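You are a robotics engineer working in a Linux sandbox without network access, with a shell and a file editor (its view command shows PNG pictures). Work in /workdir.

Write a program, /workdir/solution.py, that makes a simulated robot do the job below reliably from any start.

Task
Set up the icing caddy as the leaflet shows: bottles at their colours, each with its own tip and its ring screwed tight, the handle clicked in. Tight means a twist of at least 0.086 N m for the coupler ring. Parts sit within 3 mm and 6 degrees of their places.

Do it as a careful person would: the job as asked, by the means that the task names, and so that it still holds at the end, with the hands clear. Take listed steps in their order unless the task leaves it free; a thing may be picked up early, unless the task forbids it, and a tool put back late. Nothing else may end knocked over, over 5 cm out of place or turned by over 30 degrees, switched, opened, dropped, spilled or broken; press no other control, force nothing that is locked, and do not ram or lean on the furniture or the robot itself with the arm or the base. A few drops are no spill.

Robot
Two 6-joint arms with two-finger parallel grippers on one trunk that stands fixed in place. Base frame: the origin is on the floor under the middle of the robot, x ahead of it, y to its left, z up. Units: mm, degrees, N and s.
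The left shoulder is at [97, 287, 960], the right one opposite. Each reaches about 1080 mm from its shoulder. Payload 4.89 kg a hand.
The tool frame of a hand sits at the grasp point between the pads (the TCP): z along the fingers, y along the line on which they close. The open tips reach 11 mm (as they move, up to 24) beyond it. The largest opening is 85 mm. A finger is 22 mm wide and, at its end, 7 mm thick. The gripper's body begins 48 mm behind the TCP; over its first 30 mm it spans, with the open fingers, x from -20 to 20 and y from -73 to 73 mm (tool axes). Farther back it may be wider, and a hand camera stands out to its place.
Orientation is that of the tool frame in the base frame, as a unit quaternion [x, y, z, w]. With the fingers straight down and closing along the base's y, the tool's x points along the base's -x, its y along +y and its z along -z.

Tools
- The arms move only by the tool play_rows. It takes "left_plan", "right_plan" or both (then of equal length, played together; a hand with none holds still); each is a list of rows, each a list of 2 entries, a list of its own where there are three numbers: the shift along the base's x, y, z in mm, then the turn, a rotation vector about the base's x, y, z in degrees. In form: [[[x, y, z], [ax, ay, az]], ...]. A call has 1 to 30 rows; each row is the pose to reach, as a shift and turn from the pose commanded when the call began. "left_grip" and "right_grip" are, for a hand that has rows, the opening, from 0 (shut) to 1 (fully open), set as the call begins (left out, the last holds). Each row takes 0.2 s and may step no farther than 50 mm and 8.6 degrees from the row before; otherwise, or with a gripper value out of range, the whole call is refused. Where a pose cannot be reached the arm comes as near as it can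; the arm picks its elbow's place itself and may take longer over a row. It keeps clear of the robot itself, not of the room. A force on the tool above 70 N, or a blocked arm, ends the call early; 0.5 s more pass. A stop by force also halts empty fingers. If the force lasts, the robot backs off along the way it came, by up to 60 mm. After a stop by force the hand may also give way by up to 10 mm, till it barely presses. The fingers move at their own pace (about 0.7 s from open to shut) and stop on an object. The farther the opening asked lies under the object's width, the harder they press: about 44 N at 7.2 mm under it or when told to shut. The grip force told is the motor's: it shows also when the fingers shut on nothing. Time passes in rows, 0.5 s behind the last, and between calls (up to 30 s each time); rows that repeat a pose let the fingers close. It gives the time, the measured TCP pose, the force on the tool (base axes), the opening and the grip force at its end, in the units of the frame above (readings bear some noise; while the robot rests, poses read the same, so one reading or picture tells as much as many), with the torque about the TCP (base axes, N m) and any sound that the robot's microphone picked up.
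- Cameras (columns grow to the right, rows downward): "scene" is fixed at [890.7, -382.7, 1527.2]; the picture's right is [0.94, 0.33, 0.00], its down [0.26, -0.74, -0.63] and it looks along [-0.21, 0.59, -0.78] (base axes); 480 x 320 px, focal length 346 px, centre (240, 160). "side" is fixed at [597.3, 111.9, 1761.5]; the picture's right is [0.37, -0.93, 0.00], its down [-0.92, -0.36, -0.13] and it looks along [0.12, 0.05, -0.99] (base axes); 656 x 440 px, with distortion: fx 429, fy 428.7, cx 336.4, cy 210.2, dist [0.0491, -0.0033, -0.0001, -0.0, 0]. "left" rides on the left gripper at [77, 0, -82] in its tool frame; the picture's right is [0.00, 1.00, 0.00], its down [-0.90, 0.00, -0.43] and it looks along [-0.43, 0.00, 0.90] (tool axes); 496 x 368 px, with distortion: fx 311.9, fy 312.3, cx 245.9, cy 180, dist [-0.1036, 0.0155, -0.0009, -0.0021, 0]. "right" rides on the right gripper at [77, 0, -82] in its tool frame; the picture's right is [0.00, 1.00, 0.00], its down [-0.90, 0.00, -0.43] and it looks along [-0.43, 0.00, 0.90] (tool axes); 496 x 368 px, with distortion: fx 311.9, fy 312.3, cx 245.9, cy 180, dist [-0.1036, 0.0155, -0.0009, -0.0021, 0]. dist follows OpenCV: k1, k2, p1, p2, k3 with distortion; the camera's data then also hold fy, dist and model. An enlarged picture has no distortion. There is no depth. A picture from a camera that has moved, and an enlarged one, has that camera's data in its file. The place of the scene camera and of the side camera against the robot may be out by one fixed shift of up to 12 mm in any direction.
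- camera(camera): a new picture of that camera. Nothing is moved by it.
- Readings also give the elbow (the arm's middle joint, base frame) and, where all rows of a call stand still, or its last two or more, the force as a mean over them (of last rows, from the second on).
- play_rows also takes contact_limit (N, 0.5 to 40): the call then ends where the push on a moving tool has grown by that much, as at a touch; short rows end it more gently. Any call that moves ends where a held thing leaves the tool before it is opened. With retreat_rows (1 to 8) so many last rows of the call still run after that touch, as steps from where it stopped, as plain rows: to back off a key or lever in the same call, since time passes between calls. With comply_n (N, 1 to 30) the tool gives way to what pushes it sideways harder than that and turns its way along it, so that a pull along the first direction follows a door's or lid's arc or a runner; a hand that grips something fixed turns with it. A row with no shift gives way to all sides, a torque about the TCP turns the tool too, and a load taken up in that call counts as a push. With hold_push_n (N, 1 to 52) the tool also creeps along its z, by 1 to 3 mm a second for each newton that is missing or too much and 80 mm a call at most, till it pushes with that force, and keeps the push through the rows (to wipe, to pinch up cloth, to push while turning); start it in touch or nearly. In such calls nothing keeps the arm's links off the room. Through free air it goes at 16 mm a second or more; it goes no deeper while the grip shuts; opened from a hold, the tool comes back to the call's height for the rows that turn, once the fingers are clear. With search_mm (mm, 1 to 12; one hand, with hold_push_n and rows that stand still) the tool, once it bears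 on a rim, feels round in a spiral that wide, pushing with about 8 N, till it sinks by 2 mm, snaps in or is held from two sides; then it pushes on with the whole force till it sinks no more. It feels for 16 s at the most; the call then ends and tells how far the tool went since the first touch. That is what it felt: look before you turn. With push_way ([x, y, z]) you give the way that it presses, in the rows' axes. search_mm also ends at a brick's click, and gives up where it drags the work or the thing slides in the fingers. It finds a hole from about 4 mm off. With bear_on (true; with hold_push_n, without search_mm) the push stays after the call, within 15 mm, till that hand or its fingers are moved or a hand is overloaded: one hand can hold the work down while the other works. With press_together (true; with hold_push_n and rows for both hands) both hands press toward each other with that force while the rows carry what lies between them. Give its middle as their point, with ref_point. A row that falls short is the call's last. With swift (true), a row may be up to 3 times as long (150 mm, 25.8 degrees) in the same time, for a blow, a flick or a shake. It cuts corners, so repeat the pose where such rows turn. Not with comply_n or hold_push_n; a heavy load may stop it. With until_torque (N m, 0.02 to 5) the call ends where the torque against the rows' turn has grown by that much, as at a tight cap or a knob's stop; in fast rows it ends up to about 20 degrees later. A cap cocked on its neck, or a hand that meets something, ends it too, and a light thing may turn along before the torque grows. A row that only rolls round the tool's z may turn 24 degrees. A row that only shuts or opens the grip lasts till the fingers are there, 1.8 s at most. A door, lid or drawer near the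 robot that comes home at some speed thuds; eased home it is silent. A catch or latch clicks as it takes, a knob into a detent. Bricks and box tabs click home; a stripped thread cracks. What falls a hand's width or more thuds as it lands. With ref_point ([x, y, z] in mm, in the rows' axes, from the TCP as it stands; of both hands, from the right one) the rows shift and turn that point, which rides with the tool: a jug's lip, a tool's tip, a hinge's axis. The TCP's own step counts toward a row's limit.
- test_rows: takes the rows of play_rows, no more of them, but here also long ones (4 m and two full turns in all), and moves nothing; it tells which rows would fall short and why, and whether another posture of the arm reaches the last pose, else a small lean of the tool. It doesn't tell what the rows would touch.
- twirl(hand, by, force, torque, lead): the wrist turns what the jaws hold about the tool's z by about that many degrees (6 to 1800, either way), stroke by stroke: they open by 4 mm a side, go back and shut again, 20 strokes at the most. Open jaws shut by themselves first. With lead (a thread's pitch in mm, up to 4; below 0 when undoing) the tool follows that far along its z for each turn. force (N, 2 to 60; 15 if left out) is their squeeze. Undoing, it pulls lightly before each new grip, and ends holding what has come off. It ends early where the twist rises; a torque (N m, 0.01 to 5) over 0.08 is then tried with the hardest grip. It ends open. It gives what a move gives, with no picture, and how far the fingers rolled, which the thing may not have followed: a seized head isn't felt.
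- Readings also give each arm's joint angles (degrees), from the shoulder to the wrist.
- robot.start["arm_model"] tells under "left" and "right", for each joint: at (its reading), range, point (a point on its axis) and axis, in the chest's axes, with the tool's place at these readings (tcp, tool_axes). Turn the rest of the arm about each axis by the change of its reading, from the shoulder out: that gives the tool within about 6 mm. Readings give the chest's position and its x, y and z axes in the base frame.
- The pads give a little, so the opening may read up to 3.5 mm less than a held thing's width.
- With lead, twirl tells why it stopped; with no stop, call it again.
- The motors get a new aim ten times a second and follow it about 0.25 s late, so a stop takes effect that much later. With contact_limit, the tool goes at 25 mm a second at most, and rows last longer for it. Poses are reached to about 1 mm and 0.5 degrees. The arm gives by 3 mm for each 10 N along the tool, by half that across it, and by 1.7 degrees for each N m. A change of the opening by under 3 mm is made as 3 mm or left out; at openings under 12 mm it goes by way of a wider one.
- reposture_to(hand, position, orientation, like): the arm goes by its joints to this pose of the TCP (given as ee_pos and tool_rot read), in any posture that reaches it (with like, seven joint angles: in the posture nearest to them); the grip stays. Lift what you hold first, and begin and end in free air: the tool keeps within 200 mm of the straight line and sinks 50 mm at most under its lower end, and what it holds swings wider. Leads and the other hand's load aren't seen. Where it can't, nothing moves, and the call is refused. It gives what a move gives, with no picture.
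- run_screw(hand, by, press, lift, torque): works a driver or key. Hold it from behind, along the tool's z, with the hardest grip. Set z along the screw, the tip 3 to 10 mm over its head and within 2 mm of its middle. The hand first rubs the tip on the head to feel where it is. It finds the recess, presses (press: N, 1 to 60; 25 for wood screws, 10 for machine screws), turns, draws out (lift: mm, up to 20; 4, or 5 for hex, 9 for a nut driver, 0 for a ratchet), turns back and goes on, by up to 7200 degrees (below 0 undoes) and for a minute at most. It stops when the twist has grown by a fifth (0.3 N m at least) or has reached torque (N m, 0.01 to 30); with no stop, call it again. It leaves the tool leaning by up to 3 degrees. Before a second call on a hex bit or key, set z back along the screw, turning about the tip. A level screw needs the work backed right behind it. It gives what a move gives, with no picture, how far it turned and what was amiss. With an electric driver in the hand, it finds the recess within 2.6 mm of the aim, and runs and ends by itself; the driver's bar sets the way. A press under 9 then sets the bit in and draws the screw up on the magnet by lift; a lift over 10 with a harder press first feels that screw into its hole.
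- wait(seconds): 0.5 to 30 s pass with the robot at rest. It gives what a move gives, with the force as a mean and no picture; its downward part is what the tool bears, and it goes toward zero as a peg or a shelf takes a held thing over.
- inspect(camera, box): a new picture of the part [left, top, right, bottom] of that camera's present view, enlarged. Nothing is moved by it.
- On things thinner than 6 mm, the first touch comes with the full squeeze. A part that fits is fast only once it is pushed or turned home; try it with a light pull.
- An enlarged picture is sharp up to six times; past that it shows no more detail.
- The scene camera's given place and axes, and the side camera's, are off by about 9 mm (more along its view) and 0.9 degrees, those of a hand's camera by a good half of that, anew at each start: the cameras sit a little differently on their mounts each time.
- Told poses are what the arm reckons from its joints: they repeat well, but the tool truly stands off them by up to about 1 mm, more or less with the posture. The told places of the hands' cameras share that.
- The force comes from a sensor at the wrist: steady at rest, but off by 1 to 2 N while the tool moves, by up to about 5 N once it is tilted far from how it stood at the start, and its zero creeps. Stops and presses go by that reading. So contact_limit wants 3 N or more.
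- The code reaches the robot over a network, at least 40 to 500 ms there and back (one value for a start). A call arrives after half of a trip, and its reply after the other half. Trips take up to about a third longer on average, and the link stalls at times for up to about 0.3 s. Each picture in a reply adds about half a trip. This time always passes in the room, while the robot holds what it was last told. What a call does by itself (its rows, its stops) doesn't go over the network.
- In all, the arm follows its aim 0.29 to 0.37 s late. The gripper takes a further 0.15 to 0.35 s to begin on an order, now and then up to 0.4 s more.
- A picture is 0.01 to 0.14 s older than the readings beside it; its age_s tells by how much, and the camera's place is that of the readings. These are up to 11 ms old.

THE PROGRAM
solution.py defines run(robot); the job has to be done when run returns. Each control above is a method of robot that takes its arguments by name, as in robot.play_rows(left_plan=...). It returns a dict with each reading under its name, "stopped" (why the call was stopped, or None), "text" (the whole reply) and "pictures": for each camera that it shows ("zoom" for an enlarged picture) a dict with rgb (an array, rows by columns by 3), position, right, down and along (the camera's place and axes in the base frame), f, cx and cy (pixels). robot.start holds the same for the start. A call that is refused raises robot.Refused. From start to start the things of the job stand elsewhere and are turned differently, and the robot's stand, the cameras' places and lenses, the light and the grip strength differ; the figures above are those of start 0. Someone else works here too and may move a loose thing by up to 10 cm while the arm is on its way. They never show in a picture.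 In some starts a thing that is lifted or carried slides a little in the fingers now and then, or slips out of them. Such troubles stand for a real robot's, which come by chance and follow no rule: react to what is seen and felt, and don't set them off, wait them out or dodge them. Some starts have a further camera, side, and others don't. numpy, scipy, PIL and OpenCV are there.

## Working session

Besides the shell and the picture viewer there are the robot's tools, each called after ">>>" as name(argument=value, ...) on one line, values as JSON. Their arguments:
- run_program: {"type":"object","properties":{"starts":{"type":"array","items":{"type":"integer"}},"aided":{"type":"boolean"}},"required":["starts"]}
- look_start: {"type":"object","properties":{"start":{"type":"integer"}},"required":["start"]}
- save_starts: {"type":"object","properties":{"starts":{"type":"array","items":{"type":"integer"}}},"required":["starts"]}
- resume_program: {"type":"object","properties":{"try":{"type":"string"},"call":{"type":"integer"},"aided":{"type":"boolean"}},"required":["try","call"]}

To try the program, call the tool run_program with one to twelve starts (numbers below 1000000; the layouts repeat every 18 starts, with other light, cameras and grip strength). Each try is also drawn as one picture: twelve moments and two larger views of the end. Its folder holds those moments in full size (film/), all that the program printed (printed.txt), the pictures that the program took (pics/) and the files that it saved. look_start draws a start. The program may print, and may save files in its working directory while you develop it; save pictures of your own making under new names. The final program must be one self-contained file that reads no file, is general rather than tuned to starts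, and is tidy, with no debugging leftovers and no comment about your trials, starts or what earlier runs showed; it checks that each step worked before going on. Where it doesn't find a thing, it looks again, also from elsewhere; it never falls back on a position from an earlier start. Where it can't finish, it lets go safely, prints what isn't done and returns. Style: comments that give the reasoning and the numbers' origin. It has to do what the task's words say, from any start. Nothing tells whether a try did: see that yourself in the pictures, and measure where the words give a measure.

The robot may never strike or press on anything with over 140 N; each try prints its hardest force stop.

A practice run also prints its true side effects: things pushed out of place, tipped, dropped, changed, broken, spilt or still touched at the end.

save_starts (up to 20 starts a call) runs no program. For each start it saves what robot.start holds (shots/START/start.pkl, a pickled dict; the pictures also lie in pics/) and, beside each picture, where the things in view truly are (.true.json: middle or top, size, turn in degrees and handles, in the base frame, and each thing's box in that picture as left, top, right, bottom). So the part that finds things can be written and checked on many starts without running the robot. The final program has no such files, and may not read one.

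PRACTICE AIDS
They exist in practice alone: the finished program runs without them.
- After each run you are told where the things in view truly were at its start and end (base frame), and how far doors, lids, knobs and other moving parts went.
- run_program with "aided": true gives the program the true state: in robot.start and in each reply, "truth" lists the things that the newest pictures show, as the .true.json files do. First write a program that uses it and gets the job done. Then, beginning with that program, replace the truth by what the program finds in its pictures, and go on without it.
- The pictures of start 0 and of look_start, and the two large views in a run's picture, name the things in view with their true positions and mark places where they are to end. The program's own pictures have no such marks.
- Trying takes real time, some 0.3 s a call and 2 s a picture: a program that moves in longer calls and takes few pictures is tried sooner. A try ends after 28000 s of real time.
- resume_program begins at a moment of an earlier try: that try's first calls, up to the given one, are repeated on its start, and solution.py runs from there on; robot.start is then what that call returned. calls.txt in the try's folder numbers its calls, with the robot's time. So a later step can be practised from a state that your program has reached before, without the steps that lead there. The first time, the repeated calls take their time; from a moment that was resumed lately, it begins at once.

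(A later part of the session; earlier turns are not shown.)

```bash
cd /workdir && sed -n '/SCREW blue/,/survey 3/p' runs/017_start3/log.txt | cut -c1-300; grep -n -A3 -B2 twirl runs/017_start3/calls.txt | cut -c1-260; echo; sed -n '/SCREW blue/,/survey 6/p' runs/017_start1/log.txt | cut -c1-250 | head -60
```

```text
[434] SCREW blue ring
[437]   refit caddy d [-0.  -0.3  0.3] turn [0. 0. 0.] m 0.58 #50
[437]   refit blue ring d [-0.  0.  0.] turn [ 0.  0. -0.] m 0.44 #51
[492]     l [926.7 135.7 864.9] F [0.3 0.  0.6] Tz 0.02 w 16.7 g 33.6 | the grip shut on nothing ['fingers rolled: 510.0', 'strokes: 4', 'stopped: the grip shut on nothing']
[494]   refit blue bottle d [0. 0. 0.] turn [0. 0. 0.] m 0.14 #52
[494] >>> Setback: the blue bottle isn't where it was.
[500]     l [ 687.4  270.8 1079.7] F [ 0.2 -0.1  0.3] Tz -0.01 w 85.1 g 0.1 |  ['heard: thud']
[532]       caddy:0.35 leaflet:0.77/0.35/0.29 rest:0.65/0.41/0.12 rack:0.59/0.33/0.31 pink ring:0.57/0.56/0.10 green ring:0.56/0.10/0.09
[532] survey 3 level 739.1 wall 570 mount [-9.1  0.8  8.7] cpu 44
[532] SCREW blue ring
[543]   refit caddy d [0.1 0.1 0.6] turn [0. 0. 0.] m 0.42 #53
[543]   refit blue ring d [0. 0. 0.] turn [0. 0. 0.] m -0.02 #54
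[543] >>> Setback: the blue ring isn't where it was.
[584]       caddy:0.37 leaflet:0.80/0.34/0.32 rest:0.67/0.42/0.15 rack:0.57/0.34/0.31 pink ring:0.55/0.47/0.11 green ring:0.47/0.11/0.08
[584] survey 4 level 739.1 wall 570 mount [-9.1  0.8  8.7] cpu 52
[584]       caddy [936. 200. 759.]; leaflet [1201.  215.  863.]; rest [966. 475. 756.]; rack [987. -42. 750.]; pink ring [846.  73. 748.]; green ring [780. -80. 748.]; handle [966. 474. 819.]
[584] SCREW blue ring
[594]   refit caddy d [0.1 0.2 1. ] turn [0. 0. 0.] m 0.43 #55
[594]   refit blue ring d [0. 0. 0.] turn [0. 0. 0.] m -0.01 #56
[594] >>> Setback: the blue ring isn't where it was.
[633]       caddy:0.37/0.12 leaflet:0.78/0.33/0.31 rest:0.65/0.41/0.15 rack:0.55/0.31/0.28 pink ring:0.56/0.53/0.12 green ring:0.53/0.12/0.10
[633] survey 5 level 739.2 wall 570 mount [-9.1  0.8  8.7] cpu 59
[633]       caddy [936. 201. 759.]; leaflet [1201.  215.  863.]; rest [966. 475. 756.]; rack [988. -41. 750.]; pink ring [846.  73. 748.]; green ring [780. -80. 748.]; handle [966. 474. 819.]
[633] SCREW blue ring
[643]   refit caddy d [ 0.1 -0.1  1. ] turn [0. 0. 0.] m 0.43 #57
[643]   refit blue ring d [0. 0. 0.] turn [0. 0. 0.] m -0.01 #58
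[643] >>> Setback: the blue ring isn't where it was.
[681]       caddy:0.36 leaflet:0.79/0.33 rest:0.67/0.41/0.13 rack:0.58/0.30/0.29 pink ring:0.57/0.50/0.10 green ring:0.50/0.10/0.08
[681] survey 6 level 739.2 wall 570 mount [-9.1  0.8  8.7] cpu 67
[681]       caddy [936. 200. 759.]; leaflet [1201.  215.  863.]; rest [965. 475. 756.]; rack [987. -42. 750.]; pink ring [846.  73. 748.]; green ring [781. -80. 748.]; handle [966. 474. 819.]
[681] SCREW blue ring
[692]   refit caddy d [ 0.1 -0.1  0.8] turn [0. 0. 0.] m 0.43 #59
[692]   refit blue ring d [0. 0. 0.] turn [0. 0. 0.] m -0.02 #60
[692] >>> Setback: the blue ring isn't where it was.
[731]       caddy:0.37/0.14/0.12 leaflet:0.80/0.34/0.32 rest:0.67/0.42/0.14 rack:0.55/0.34/0.27 pink ring:0.54/0.47/0.14 green ring:0.47/0.14/0.11
[731] survey 7 level 739.1 wall 570 mount [-9.1  0.8  8.7] cpu 76
[731]       caddy [936. 200. 759.]; leaflet [1201.  215.  863.]; rest [966. 475. 756.]; rack [988. -42. 750.]; pink ring [846.  73. 748.]; green ring [781. -80. 748.]; handle [966. 474. 819.]
[731] SCREW blue ring
[743]   refit caddy d [-0.1  0.3  1. ] turn [0. 0. 0.] m 0.43 #61
[743]   refit blue ring d [0. 0. 0.] turn [0. 0. 0.] m -0.02 #62
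[743] >>> Setback: the blue ring isn't where it was.
[782]       caddy:0.36 leaflet:0.80/0.35 rest:0.65/0.16 rack:0.58/0.38/0.32 pink ring:0.57/0.53/0.13 green ring:0.53/0.13/0.10
[782] survey 8 level 738.9 wall 570 mount [-9.1  0.8  8.7] cpu 85
[782]       caddy [936. 201. 759.]; leaflet [1202.  215.  863.]; rest [966. 475. 756.]; rack [988. -42. 750.]; pink ring [846.  73. 747.]; green ring [781. -80. 747.]; handle [966. 475. 818.]
[782] SCREW blue ring
[794]   refit caddy d [-0.1 -0.1  1.1] turn [0. 0. 0.] m 0.43 #63
[794]   refit blue ring d [0. 0. 0.] turn [0. 0. 0.] m -0.01 #64
[794] >>> Setback: the blue ring isn't where it was.
[833]       caddy:0.36 leaflet:0.79/0.34/0.32 rest:0.67/0.16/0.14 rack:0.57/0.31 pink ring:0.56/0.43/0.08 green ring:0.43/0.08/0.08
[833] survey 9 level 739.0 wall 570 mount [-9.1  0.8  8.7] cpu 93
[833]       caddy [936. 200. 759.]; leaflet [1202.  215.  863.]; rest [966. 475. 756.]; rack [988. -42. 750.]; pink ring [846.  73. 747.]; green ring [781. -80. 747.]; handle [966. 474. 818.]
[833] SCREW blue ring
[844]   refit caddy d [0.1 0.  1.1] turn [0.  0.  0.1] m 0.42 #65
[844]   refit blue ring d [0. 0. 0.] turn [0. 0. 0.] m -0.02 #66
[844] >>> Setback: the blue ring isn't where it was.
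[885]       caddy:0.37/0.13/0.12 leaflet:0.79/0.34/0.33 rest:0.67/0.16/0.12 rack:0.55/0.31/0.29 pink ring:0.54/0.52/0.12 green ring:0.52/0.12/0.10
[885] survey 10 level 738.9 wall 570 mount [-9.1  0.8  8.7] cpu 101
[885]       caddy [936. 201. 759.]; leaflet [1201.  215.  863.]; rest [966. 475. 756.]; rack [988. -42. 750.]; pink ring [846.  73. 747.]; green ring [781. -80. 747.]; handle [966. 475. 818.]
[885] SCREW blue ring
[896]   refit caddy d [ 0.  -0.2  1.2] turn [ 0.   0.  -0.1] m 0.43 #67
[896]   refit blue ring d [0. 0. 0.] turn [0. 0. 0.] m -0.01 #68
[896] >>> Setback: the blue ring isn't where it was.
[934]       caddy:0.36 leaflet:0.79/0.34/0.32 rest:0.67/0.17/0.14 rack:0.60/0.33 pink ring:0.57/0.52/0.10 green ring:0.52/0.10/0.08
[934] survey 11 level 739.2 wall 570 mount [-9.1  0.8  8.7] cpu 110
[934]       caddy [936. 200. 759.]; leaflet [1201.  215.  863.]; rest [965. 475. 756.]; rack [987. -42. 750.]; pink ring [846.  73. 748.]; green ring [781. -80. 748.]; handle [965. 474. 819.]
[934] SCREW blue ring
[945]   refit caddy d [ 0.2 -0.   0.6] turn [0. 0. 0.] m 0.43 #69
[945]   refit blue ring d [0. 0. 0.] turn [0. 0. 0.] m -0.01 #70
[945] >>> Setback: the blue ring isn't where it was.
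[983]       caddy:0.37/0.13/0.12 leaflet:0.79/0.34/0.32 rest:0.68/0.43/0.14 rack:0.56/0.33/0.33 pink ring:0.56/0.46/0.11 green ring:0.46/0.11/0.09
[983] survey 12 level 739.1 wall 570 mount [-9.1  0.8  8.7] cpu 117
[983]       caddy [936. 200. 759.]; leaflet [1201.  215.  863.]; rest [966. 475. 756.]; rack [988. -42. 750.]; pink ring [846.  73. 748.]; green ring [780. -80. 748.]; handle [966. 474. 819.]
[983] SCREW blue ring
[993]   refit caddy d [-0.  -0.   0.7] turn [0. 0. 0.] m 0.42 #71
[993]   refit blue ring d [0. 0. 0.] turn [0. 0. 0.] m -0.00 #72
[993] >>> Setback: the blue ring isn't where it was.
[1033]       caddy:0.36/0.11 leaflet:0.78/0.37/0.32 rest:0.65/0.41/0.16 rack:0.58/0.38/0.32 pink ring:0.57/0.52/0.13 green ring:0.52/0.13/0.10
[1033] survey 13 level 738.9 wall 570 mount [-9.1  0.8  8.7] cpu 125
[1033]       caddy [936. 201. 759.]; leaflet [1201.  215.  863.]; rest [966. 475. 756.]; rack [988. -42. 750.]; pink ring [846.  73. 747.]; green ring [781. -80. 747.]; handle [966. 475. 818.]
[1033] SCREW blue ring
[1045]   refit caddy d [-0.1 -0.1  1. ] turn [0.  0.  0.1] m 0.42 #73
[1045]   refit blue ring d [0. 0. 0.] turn [0. 0. 0.] m -0.02 #74
[1045] >>> Setback: the blue ring isn't where it was.
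[1084]       caddy:0.36 leaflet:0.80/0.33 rest:0.66/0.20/0.14 rack:0.55/0.37/0.30 pink ring:0.57/0.49/0.09 green ring:0.49/0.09/0.09
[1084] survey 14 level 739.1 wall 570 mount [-9.1  0.8  8.7] cpu 134
[1084]       caddy [936. 201. 759.]; leaflet [1201.  215.  863.]; rest [966. 475. 756.]; rack [987. -42. 750.]; pink ring [846.  73. 748.]; green ring [780. -80. 748.]; handle [966. 475. 819.]
[1084] SCREW blue ring
[1096]   refit caddy d [ 0.2 -0.2  1. ] turn [0.  0.  0.1] m 0.42 #75
[1096]   refit blue ring d [0. 0. 0.] turn [0. 0. 0.] m -0.01 #76
[1096] >>> Setback: the blue ring isn't where it was.
[1104] >>> Not done: blue ring, pink ring, green ring, handle.
[1104] end cpu 134
225-225 444.8 s play_rows
226-226 446.2 s play_rows
227:227 492.1 s twirl
228-228 494.5 s play_rows
229-229 494.7 s inspect
230-230 496.9 s play_rows

[943] SCREW blue ring
[945]   refit caddy d [-0.1  0.1 -0.3] turn [0. 0. 0.] m 0.57 #90
[945]   refit blue ring d [0.1 0.1 0. ] turn [ 0. -0. -0.] m 0.40 #91
[1018]     l [836.3 135.4 848.7] F [ 0.3 -0.9 -0.5] Tz -0.01 w 51.3 g 0.1 | the twist at the wrist rose to the torque asked for ['fingers rolled: 718.0', 'strokes: 7', 'stopped: the twist at the wrist rose to the torque asked for']
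[1020]   refit blue bottle d [-0.2  0.4  0. ] turn [-0.  -0.   0.2] m 0.51 #92
[1020]   refit blue ring d [ 0.   0.  -0.8] turn [0. 0. 0.] m 0.36 #93
[1020] TAKE pink ring left cost 5.5 open 52 lean 6 yaw -15 -> lean 6 yaw 42 [837.1 267.9 828.5]
[1024]   refit pink ring d [-0.  -0.1  0. ] turn [ 0.  0. -0.] m 0.47 #94
[1036]   in hand pink ring d [ 0.1  0.  -0.1] turn -0.2 m 0.46->0.46 w 33.7 g 18.5 #95 TRUE d [ 0.8 -0.8  0.8] tilt 0 (believed 0)
[1044]   in hand pink ring d [ 0.2 -0.  -0.1] turn 0.3 m 0.49->0.49 w 33.7 g 18.3 #96 TRUE d [ 1.4 -0.9  1.1] tilt 0 (believed 0)
[1044]   refit caddy d [ 0.2  0.1 -0.4] turn [ 0.  0. -0.] m 0.56 #97
[1044]   refit pink bottle d [ 0.2 -0.1 -0. ] turn [-0.   0.   3.2] m 0.53 #98
[1059]     l [839.7 269.1 855.5] F [-0.1 -0.1  0.5] Tz 0.01 w 33.7 g 18.5 | touch 
[1059]   lowered 0.5
[1063]   refit pink ring d [ 0.1 -1.5  0. ] turn [ 0. -0. -0.] m 0.39 #99
[1063] SCREW pink ring
[1066]   refit caddy d [-0.  -0.1  0.1] turn [ 0.  0. -0.] m 0.58 #100
[1066]   refit pink ring d [0.2 0.2 0. ] turn [ 0. -0. -0.] m 0.36 #101
[1142]     l [836.5 266.8 849.2] F [ 0.6 -0.3 -0.3] Tz -0.01 w 49.9 g 0.0 | the twist at the wrist rose to the torque asked for ['fingers rolled: 718.0', 'strokes: 7', 'stopped: the twist at the wrist rose to the torque asked for']
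[1144]   refit pink bottle d [-0.5 -0.4 -0. ] turn [ 0.  -0.  -5.1] m 0.52 #102
[1144]   refit pink ring d [0.  0.  1.1] turn [0. 0. 0.] m 0.30 #103
[1144] TAKE green ring left cost 5.6 open 52 lean 6 yaw -30 -> lean 6 yaw 44 [836.5 201.1 828.1]
[1149]   refit green ring d [ 0.2 -0.   0. ] turn [ 0.  0. -0.] m 0.44 #104
[1160]   in hand green ring d [-0.8  0.   0.7] turn -1.4 m 0.38->0.38 w 33.7 g 18.9 #105 TRUE d [ 0.2 -1.3  0.7] tilt 0 (believed 0)
[1169]   in hand green ring d [ 1.2 -0.  -1.1] turn 1.6 m 0.49->0.51 w 33.7 g 18.5 #106 TRUE d [ 0.8 -0.4  1.6] tilt 0 (believed 0)
[1169]   refit caddy d [-3.7  0.   0.3] turn [ 0.   0.  -3.3] m 0.62 #107
[1169]   refit green bottle d [ 1.4 -0.4  0. ] turn [-0.  -0.   0.5] m 0.56 #108
[1185]     l [836.1 202.7 855.8] F [-0.1  0.5  0.3] Tz 0.03 w 33.7 g 18.6 | touch 
[1185]   lowered 0.1
[1189]   refit green ring d [-0.2  0.8  0. ] turn [ 0.  0. -0.] m 0.34 #109
[1189] SCREW green ring
[1192]   refit caddy d [ 0.  -0.3 -0.5] turn [ 0.  0. -0.] m 0.59 #110
[1192]   refit green ring d [0.  0.3 0. ] turn [ 0.  0. -0.] m 0.35 #111
[1265]     l [833.1 201.2 849.1] F [ 0.4  0.  -0.6] Tz -0.01 w 49.9 g 0.0 | the twist at the wrist rose to the torque asked for ['fingers rolled: 718.0', 'strokes: 7', 'stopped: the twist at the wrist rose to the torque asked for']
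[1267]   refit green bottle d [-1.3  1.4 -0. ] turn [ 0.   0.  -2.8] m 0.52 #112
[1267]   refit green ring d [0.  0.  1.6] turn [0. 0. 0.] m 0.28 #113
[1267] TAKE handle left cost 14.3 open 50 lean 24 yaw 1 -> lean 24 yaw -93 [833.5 200.8 761. ]
[1272]   refit handle d [-0.3  0.3  0. ] turn [0.  0.  0.2] m 0.46 #114
[1283]   in hand handle d [ 1.4 -0.  -1.5] turn 0.3 m 0.33->0.35 w 21.6 g 38.0 #115 TRUE d [ 0.1 -1.7 -0.2] tilt 0 (believed 0)
[1292]   in hand handle d [-3.4  0.   2. ] turn -1.7 m 0.33->0.40 w 21.6 g 37.8 #116 TRUE d [-1.4 -2.9 -0.5] tilt 2 (believed 0)
[1292]   refit caddy d [-0.2  0.7  0.1] turn [ 0.   0.  -3.4] m 0.57 #117
[1301]     l [831.8 201.5 925.5] F [-0.3 -1.   0. ] Tz 0.03 w 21.6 g 37.9 | touch 
[1301]   lowered 20.0
[1305]   in hand handle d [-3.6 -0.   2.1] turn -1.8 m 0.32->0.41 w 21.6 g 37.7 #118 TRUE d [-1.2 -2.8 -0. ] tilt 2 (believed 0)
[1305]   refit caddy d [-0.2  0.   0.6] turn [0. 0. 0.] m 0.53 #119
[1315]     l [831.5 201.5 925.6] F [ 0.3 -1.2  0.5] Tz 0.03 w 21.6 g 37.5 | touch 
[1315]   lowered 19.5
[1318]   in hand handle d [-3.7 -0.   1.8] turn -1.9 m 0.32->0.40 w 21.6 g 38.0 #120 TRUE d [-1.6 -3.2  0.1] tilt 2 (believed 0)
[1318]   refit caddy d [-0.1  0.3 -0.3] turn [ 0.  0. -0.] m 0.53 #121
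[1328]     l [830.2 201.1 925.7] F [ 0.  -0.9  0.6] Tz -0.02 w 21.6 g 37.8 | touch 
[1328]   lowered 19.9
[1330] >>> Setback: the handle didn't go into its place.
[1336]   in hand handle d [-1.3 -0.   0.7] turn -0.6 m 0.42->0.42 w 21.6 g 38.1 #122 TRUE d [-0.2 -4.5 -0.5] tilt 3 (believed 0)
[1348]     l [ 706.   288.5 1080.2] F [ 0.6 -0.1 -0.2] Tz 0.0 w 85.1 g 0.1 |  ['heard: thud, thud']
[1379] >>> Setback: the rest isn't in sight.
[1420] >>> Setback: the rest isn't in sight.
[1459] >>> Setback: the rest isn't in sight.
[1498] >>> Setback: the rest isn't in sight.
[1539] >>> Setback: the rest isn't in sight.
[1578]       caddy:0.48 leaflet:0.75/0.39/0.34 rest:0.19/0.18/0.11 caddy:0.46 leaflet:0.76/0.34/0.29 rest:0.16/0.14/0.13 caddy:0.48 leaflet:0.76/0.37/0.31 rest:0.17/0.17/0.16 caddy:0.48 leaflet:0.77/0.30/0.29 rest:0.17/0.11/0.11 caddy:0.47/0.21 leafl
```

```bash
cd /workdir && grep -E "close|caddy:" runs/017_start6/log.txt | cut -c1-400 | head -16; grep -E -B3 ">>> Setback: the (gold|black) tip isn't where" runs/017_start[01]/log.txt | cut -c1-250; sed -n '/\[98[0-9]\] >>>/,$p' runs/017_start6/log.txt | cut -c1-300 | head -20
```

```text
[54]   close black tip [759.3 172.9 756.6] tilt 0 edges 0.60 colour 0.98
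[67]   close gold tip [800.3 -59.4 756.6] tilt 0 edges 0.48 colour 0.89
[78]   close silver tip [860.7  16.  746.5] tilt 105 edges 0.25 colour 0.40
[85]   close silver tip [ 882.5 -143.4  746.5] tilt 105 edges 0.15 colour 0.41
[93]   close silver tip [ 676.1 -143.   746.5] tilt 105 edges 0.19 colour 0.42
[102]   close silver tip [ 714.9 -143.6  746.5] tilt 105 edges 0.14 colour 0.39
[107]   close silver tip [1018.4 -210.6  746.5] tilt 105 edges 0.20 colour 1.00
[107]       caddy:0.47 leaflet:0.73/0.30/0.30 rest:0.62/0.40/0.37 rack:0.59/0.41/0.34 pink bottle:0.46/0.08/0.02 green bottle:0.41 blue bottle:0.45/0.00/0.00 pink ring:0.61/0.60/0.54 green ring:0.60/0.54/0.11 blue ring:0.54/0.11 black tip:0.49/0.06/0.00 gold tip:0.44/0.15/0.14 silver tip:0.31/0.16/0.14
[237]   close black tip [759.2 172.8 756.7] tilt 0 edges 0.58 colour 1.00
[249]   close gold tip [800.2 -59.5 756.7] tilt 0 edges 0.49 colour 0.89
[260]   close silver tip [860.4  17.6 746.5] tilt 105 edges 0.23 colour 0.54
[268]   close silver tip [ 880.8 -142.1  746.5] tilt 105 edges 0.15 colour 0.45
[275]   close silver tip [ 608.9 -120.7  746.5] tilt 105 edges 0.09 colour 0.98
[284]   close silver tip [ 735.6 -140.   746.5] tilt 105 edges 0.13 colour 0.45
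[293]   close silver tip [ 676.8 -141.9  746.5] tilt 105 edges 0.17 colour 0.45
[293]       caddy:0.58 leaflet:0.72/0.30/0.30 rest:0.61/0.46/0.39 rack:0.57/0.41/0.34 pink bottle:0.46/0.05/0.02 green bottle:0.43 blue bottle:0.45/0.03/0.00 pink ring:0.62/0.59/0.54 green ring:0.59/0.54/0.08 blue ring:0.54/0.08 black tip:0.46/0.06/0.00 gold tip:0.45/0.15/0.12 silver tip:0.32/0.15/0.12
runs/017_start0/log.txt-[226]   refit silver tip d [0.3 0.6 0. ] turn [-0.  0. -0.] m 0.41 #27
runs/017_start0/log.txt-[226] TAKE gold tip left cost 5.9 open 32 lean 20 yaw -30 -> lean 20 yaw 16 [836.2 199.7 833.5]
runs/017_start0/log.txt-[231]   refit gold tip d [0. 0. 0.] turn [0. 0. 0.] m -0.00 #28
runs/017_start0/log.txt:[231] >>> Setback: the gold tip isn't where it was.
--
runs/017_start1/log.txt-[549]   refit green bottle d [-0.   0.1 -0. ] turn [ 0.  -0.   0.6] m 0.50 #51
runs/017_start1/log.txt-[549] TAKE black tip left cost 8.1 open 32 lean 0 yaw -150 -> lean 0 yaw -16 [837.4 134.7 835.2]
runs/017_start1/log.txt-[554]   refit black tip d [0. 0. 0.] turn [0. 0. 0.] m -0.00 #52
runs/017_start1/log.txt:[554] >>> Setback: the black tip isn't where it was.
[984] >>> Setback: the silver tip isn't in sight.
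[1038]   close silver tip [860.5  15.2 746.7] tilt 105 edges 0.26 colour 0.44
[1045]   close silver tip [ 868.4 -141.3  746.7] tilt 105 edges 0.16 colour 0.51
[1052]     l [ 562.1 -202.9  864.5] F [-0.6  0.8  0.3] Tz -0.07 w 85.1 g 0.0 |  ['left hand out of reach, approached as far as the arm can: row 10 (row 10: the arm would meet the other arm; short by 4.0 mm and 6.0 degrees)']
[1053]     l [ 562.2 -202.9  864.4] F [-0.7  0.7  0.3] Tz -0.06 w 85.1 g 0.1 |  ['left hand out of reach, approached as far as the arm can: row 1 (row 1: the arm would meet the other arm; short by 5.0 mm and 6.0 degrees)']
[1054]     l [ 562.2 -202.9  864.4] F [-0.8  1.1  0.4] Tz -0.1 w 85.1 g 0.0 |  ['left hand out of reach, approached as far as the arm can: row 1 (row 1: the arm would meet the other arm; short by 5.0 mm and 6.0 degrees)']
[1054] >>> Setback: the left arm fell short of its aim.
[1055]     l [ 562.1 -202.8  870.4] F [-0.5  0.3 -0.3] Tz -0.05 w 85.1 g 0.0 |  ['left hand out of reach, approached as far as the arm can: row 1 (row 1: the arm would meet the other arm; short by 22.0 mm and 0.0 degrees)']
[1056]     l [ 562.2 -202.8  870.4] F [-0.5 -0.1 -0.4] Tz -0.02 w 85.1 g 0.0 |  ['left hand out of reach, approached as far as the arm can: row 1 (row 1: the arm would meet the other arm; short by 40.0 mm and 0.0 degrees)']
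[1057]     l [ 562.2 -202.8  870.4] F [-0.5  0.1 -0.6] Tz -0.04 w 85.1 g 0.0 |  ['left hand out of reach, approached as far as the arm can: row 1 (row 1: the arm would meet the other arm; short by 40.0 mm and 0.0 degrees)']
[1057] >>> Setback: the left arm fell short of its aim.
[1058]     l [ 562.2 -202.8  870.4] F [-0.6  0.  -0.1] Tz -0.02 w 85.1 g 0.0 |  ['left hand out of reach, approached as far as the arm can: row 1 (row 1: the arm would meet the other arm; short by 27.0 mm and 0.0 degrees)']
[1058]     l [ 562.2 -202.8  870.4] F [-0.5  0.5 -0.3] Tz -0.06 w 85.1 g 0.0 |  ['left hand out of reach, approached as far as the arm can: row 1 (row 1: the arm would meet the other arm; short by 40.0 mm and 0.0 degrees)']
[1059]     l [ 562.2 -202.8  870.4] F [-0.5  0.2 -0.3] Tz -0.05 w 85.1 g 0.1 |  ['left hand out of reach, approached as far as the arm can: row 1 (row 1: the arm would meet the other arm; short by 40.0 mm and 0.0 degrees)']
[1059] >>> Setback: the left arm fell short of its aim.
[1060]     l [ 562.2 -202.8  870.4] F [-0.6  0.3 -0.3] Tz -0.05 w 85.1 g 0.2 |  ['left hand out of reach, approached as far as the arm can: row 1 (row 1: the arm would meet the other arm; short by 27.0 mm and 0.0 degrees)']
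[1061]     l [ 562.2 -202.8  870.4] F [-0.8  0.2 -0.7] Tz -0.05 w 85.1 g 0.1 |  ['left hand out of reach, approached as far as the arm can: row 1 (row 1: the arm would meet the other arm; short by 40.0 mm and 0.0 degrees)']
[1062]     l [ 562.2 -202.8  870.4] F [-0.5 -0.2 -0.5] Tz -0.01 w 85.1 g 0.1 |  ['left hand out of reach, approached as far as the arm can: row 1 (row 1: the arm would meet the other arm; short by 40.0 mm and 0.0 degrees)']
[1062] >>> Setback: the left arm fell short of its aim.
[1063]     l [ 562.1 -202.8  870.4] F [-0.8  0.1 -0.5] Tz -0.05 w 85.1 g 0.0 |  ['left hand out of reach, approached as far as the arm can: row 1 (row 1: the arm would meet the other arm; short by 27.0 mm and 0.0 degrees)']
```

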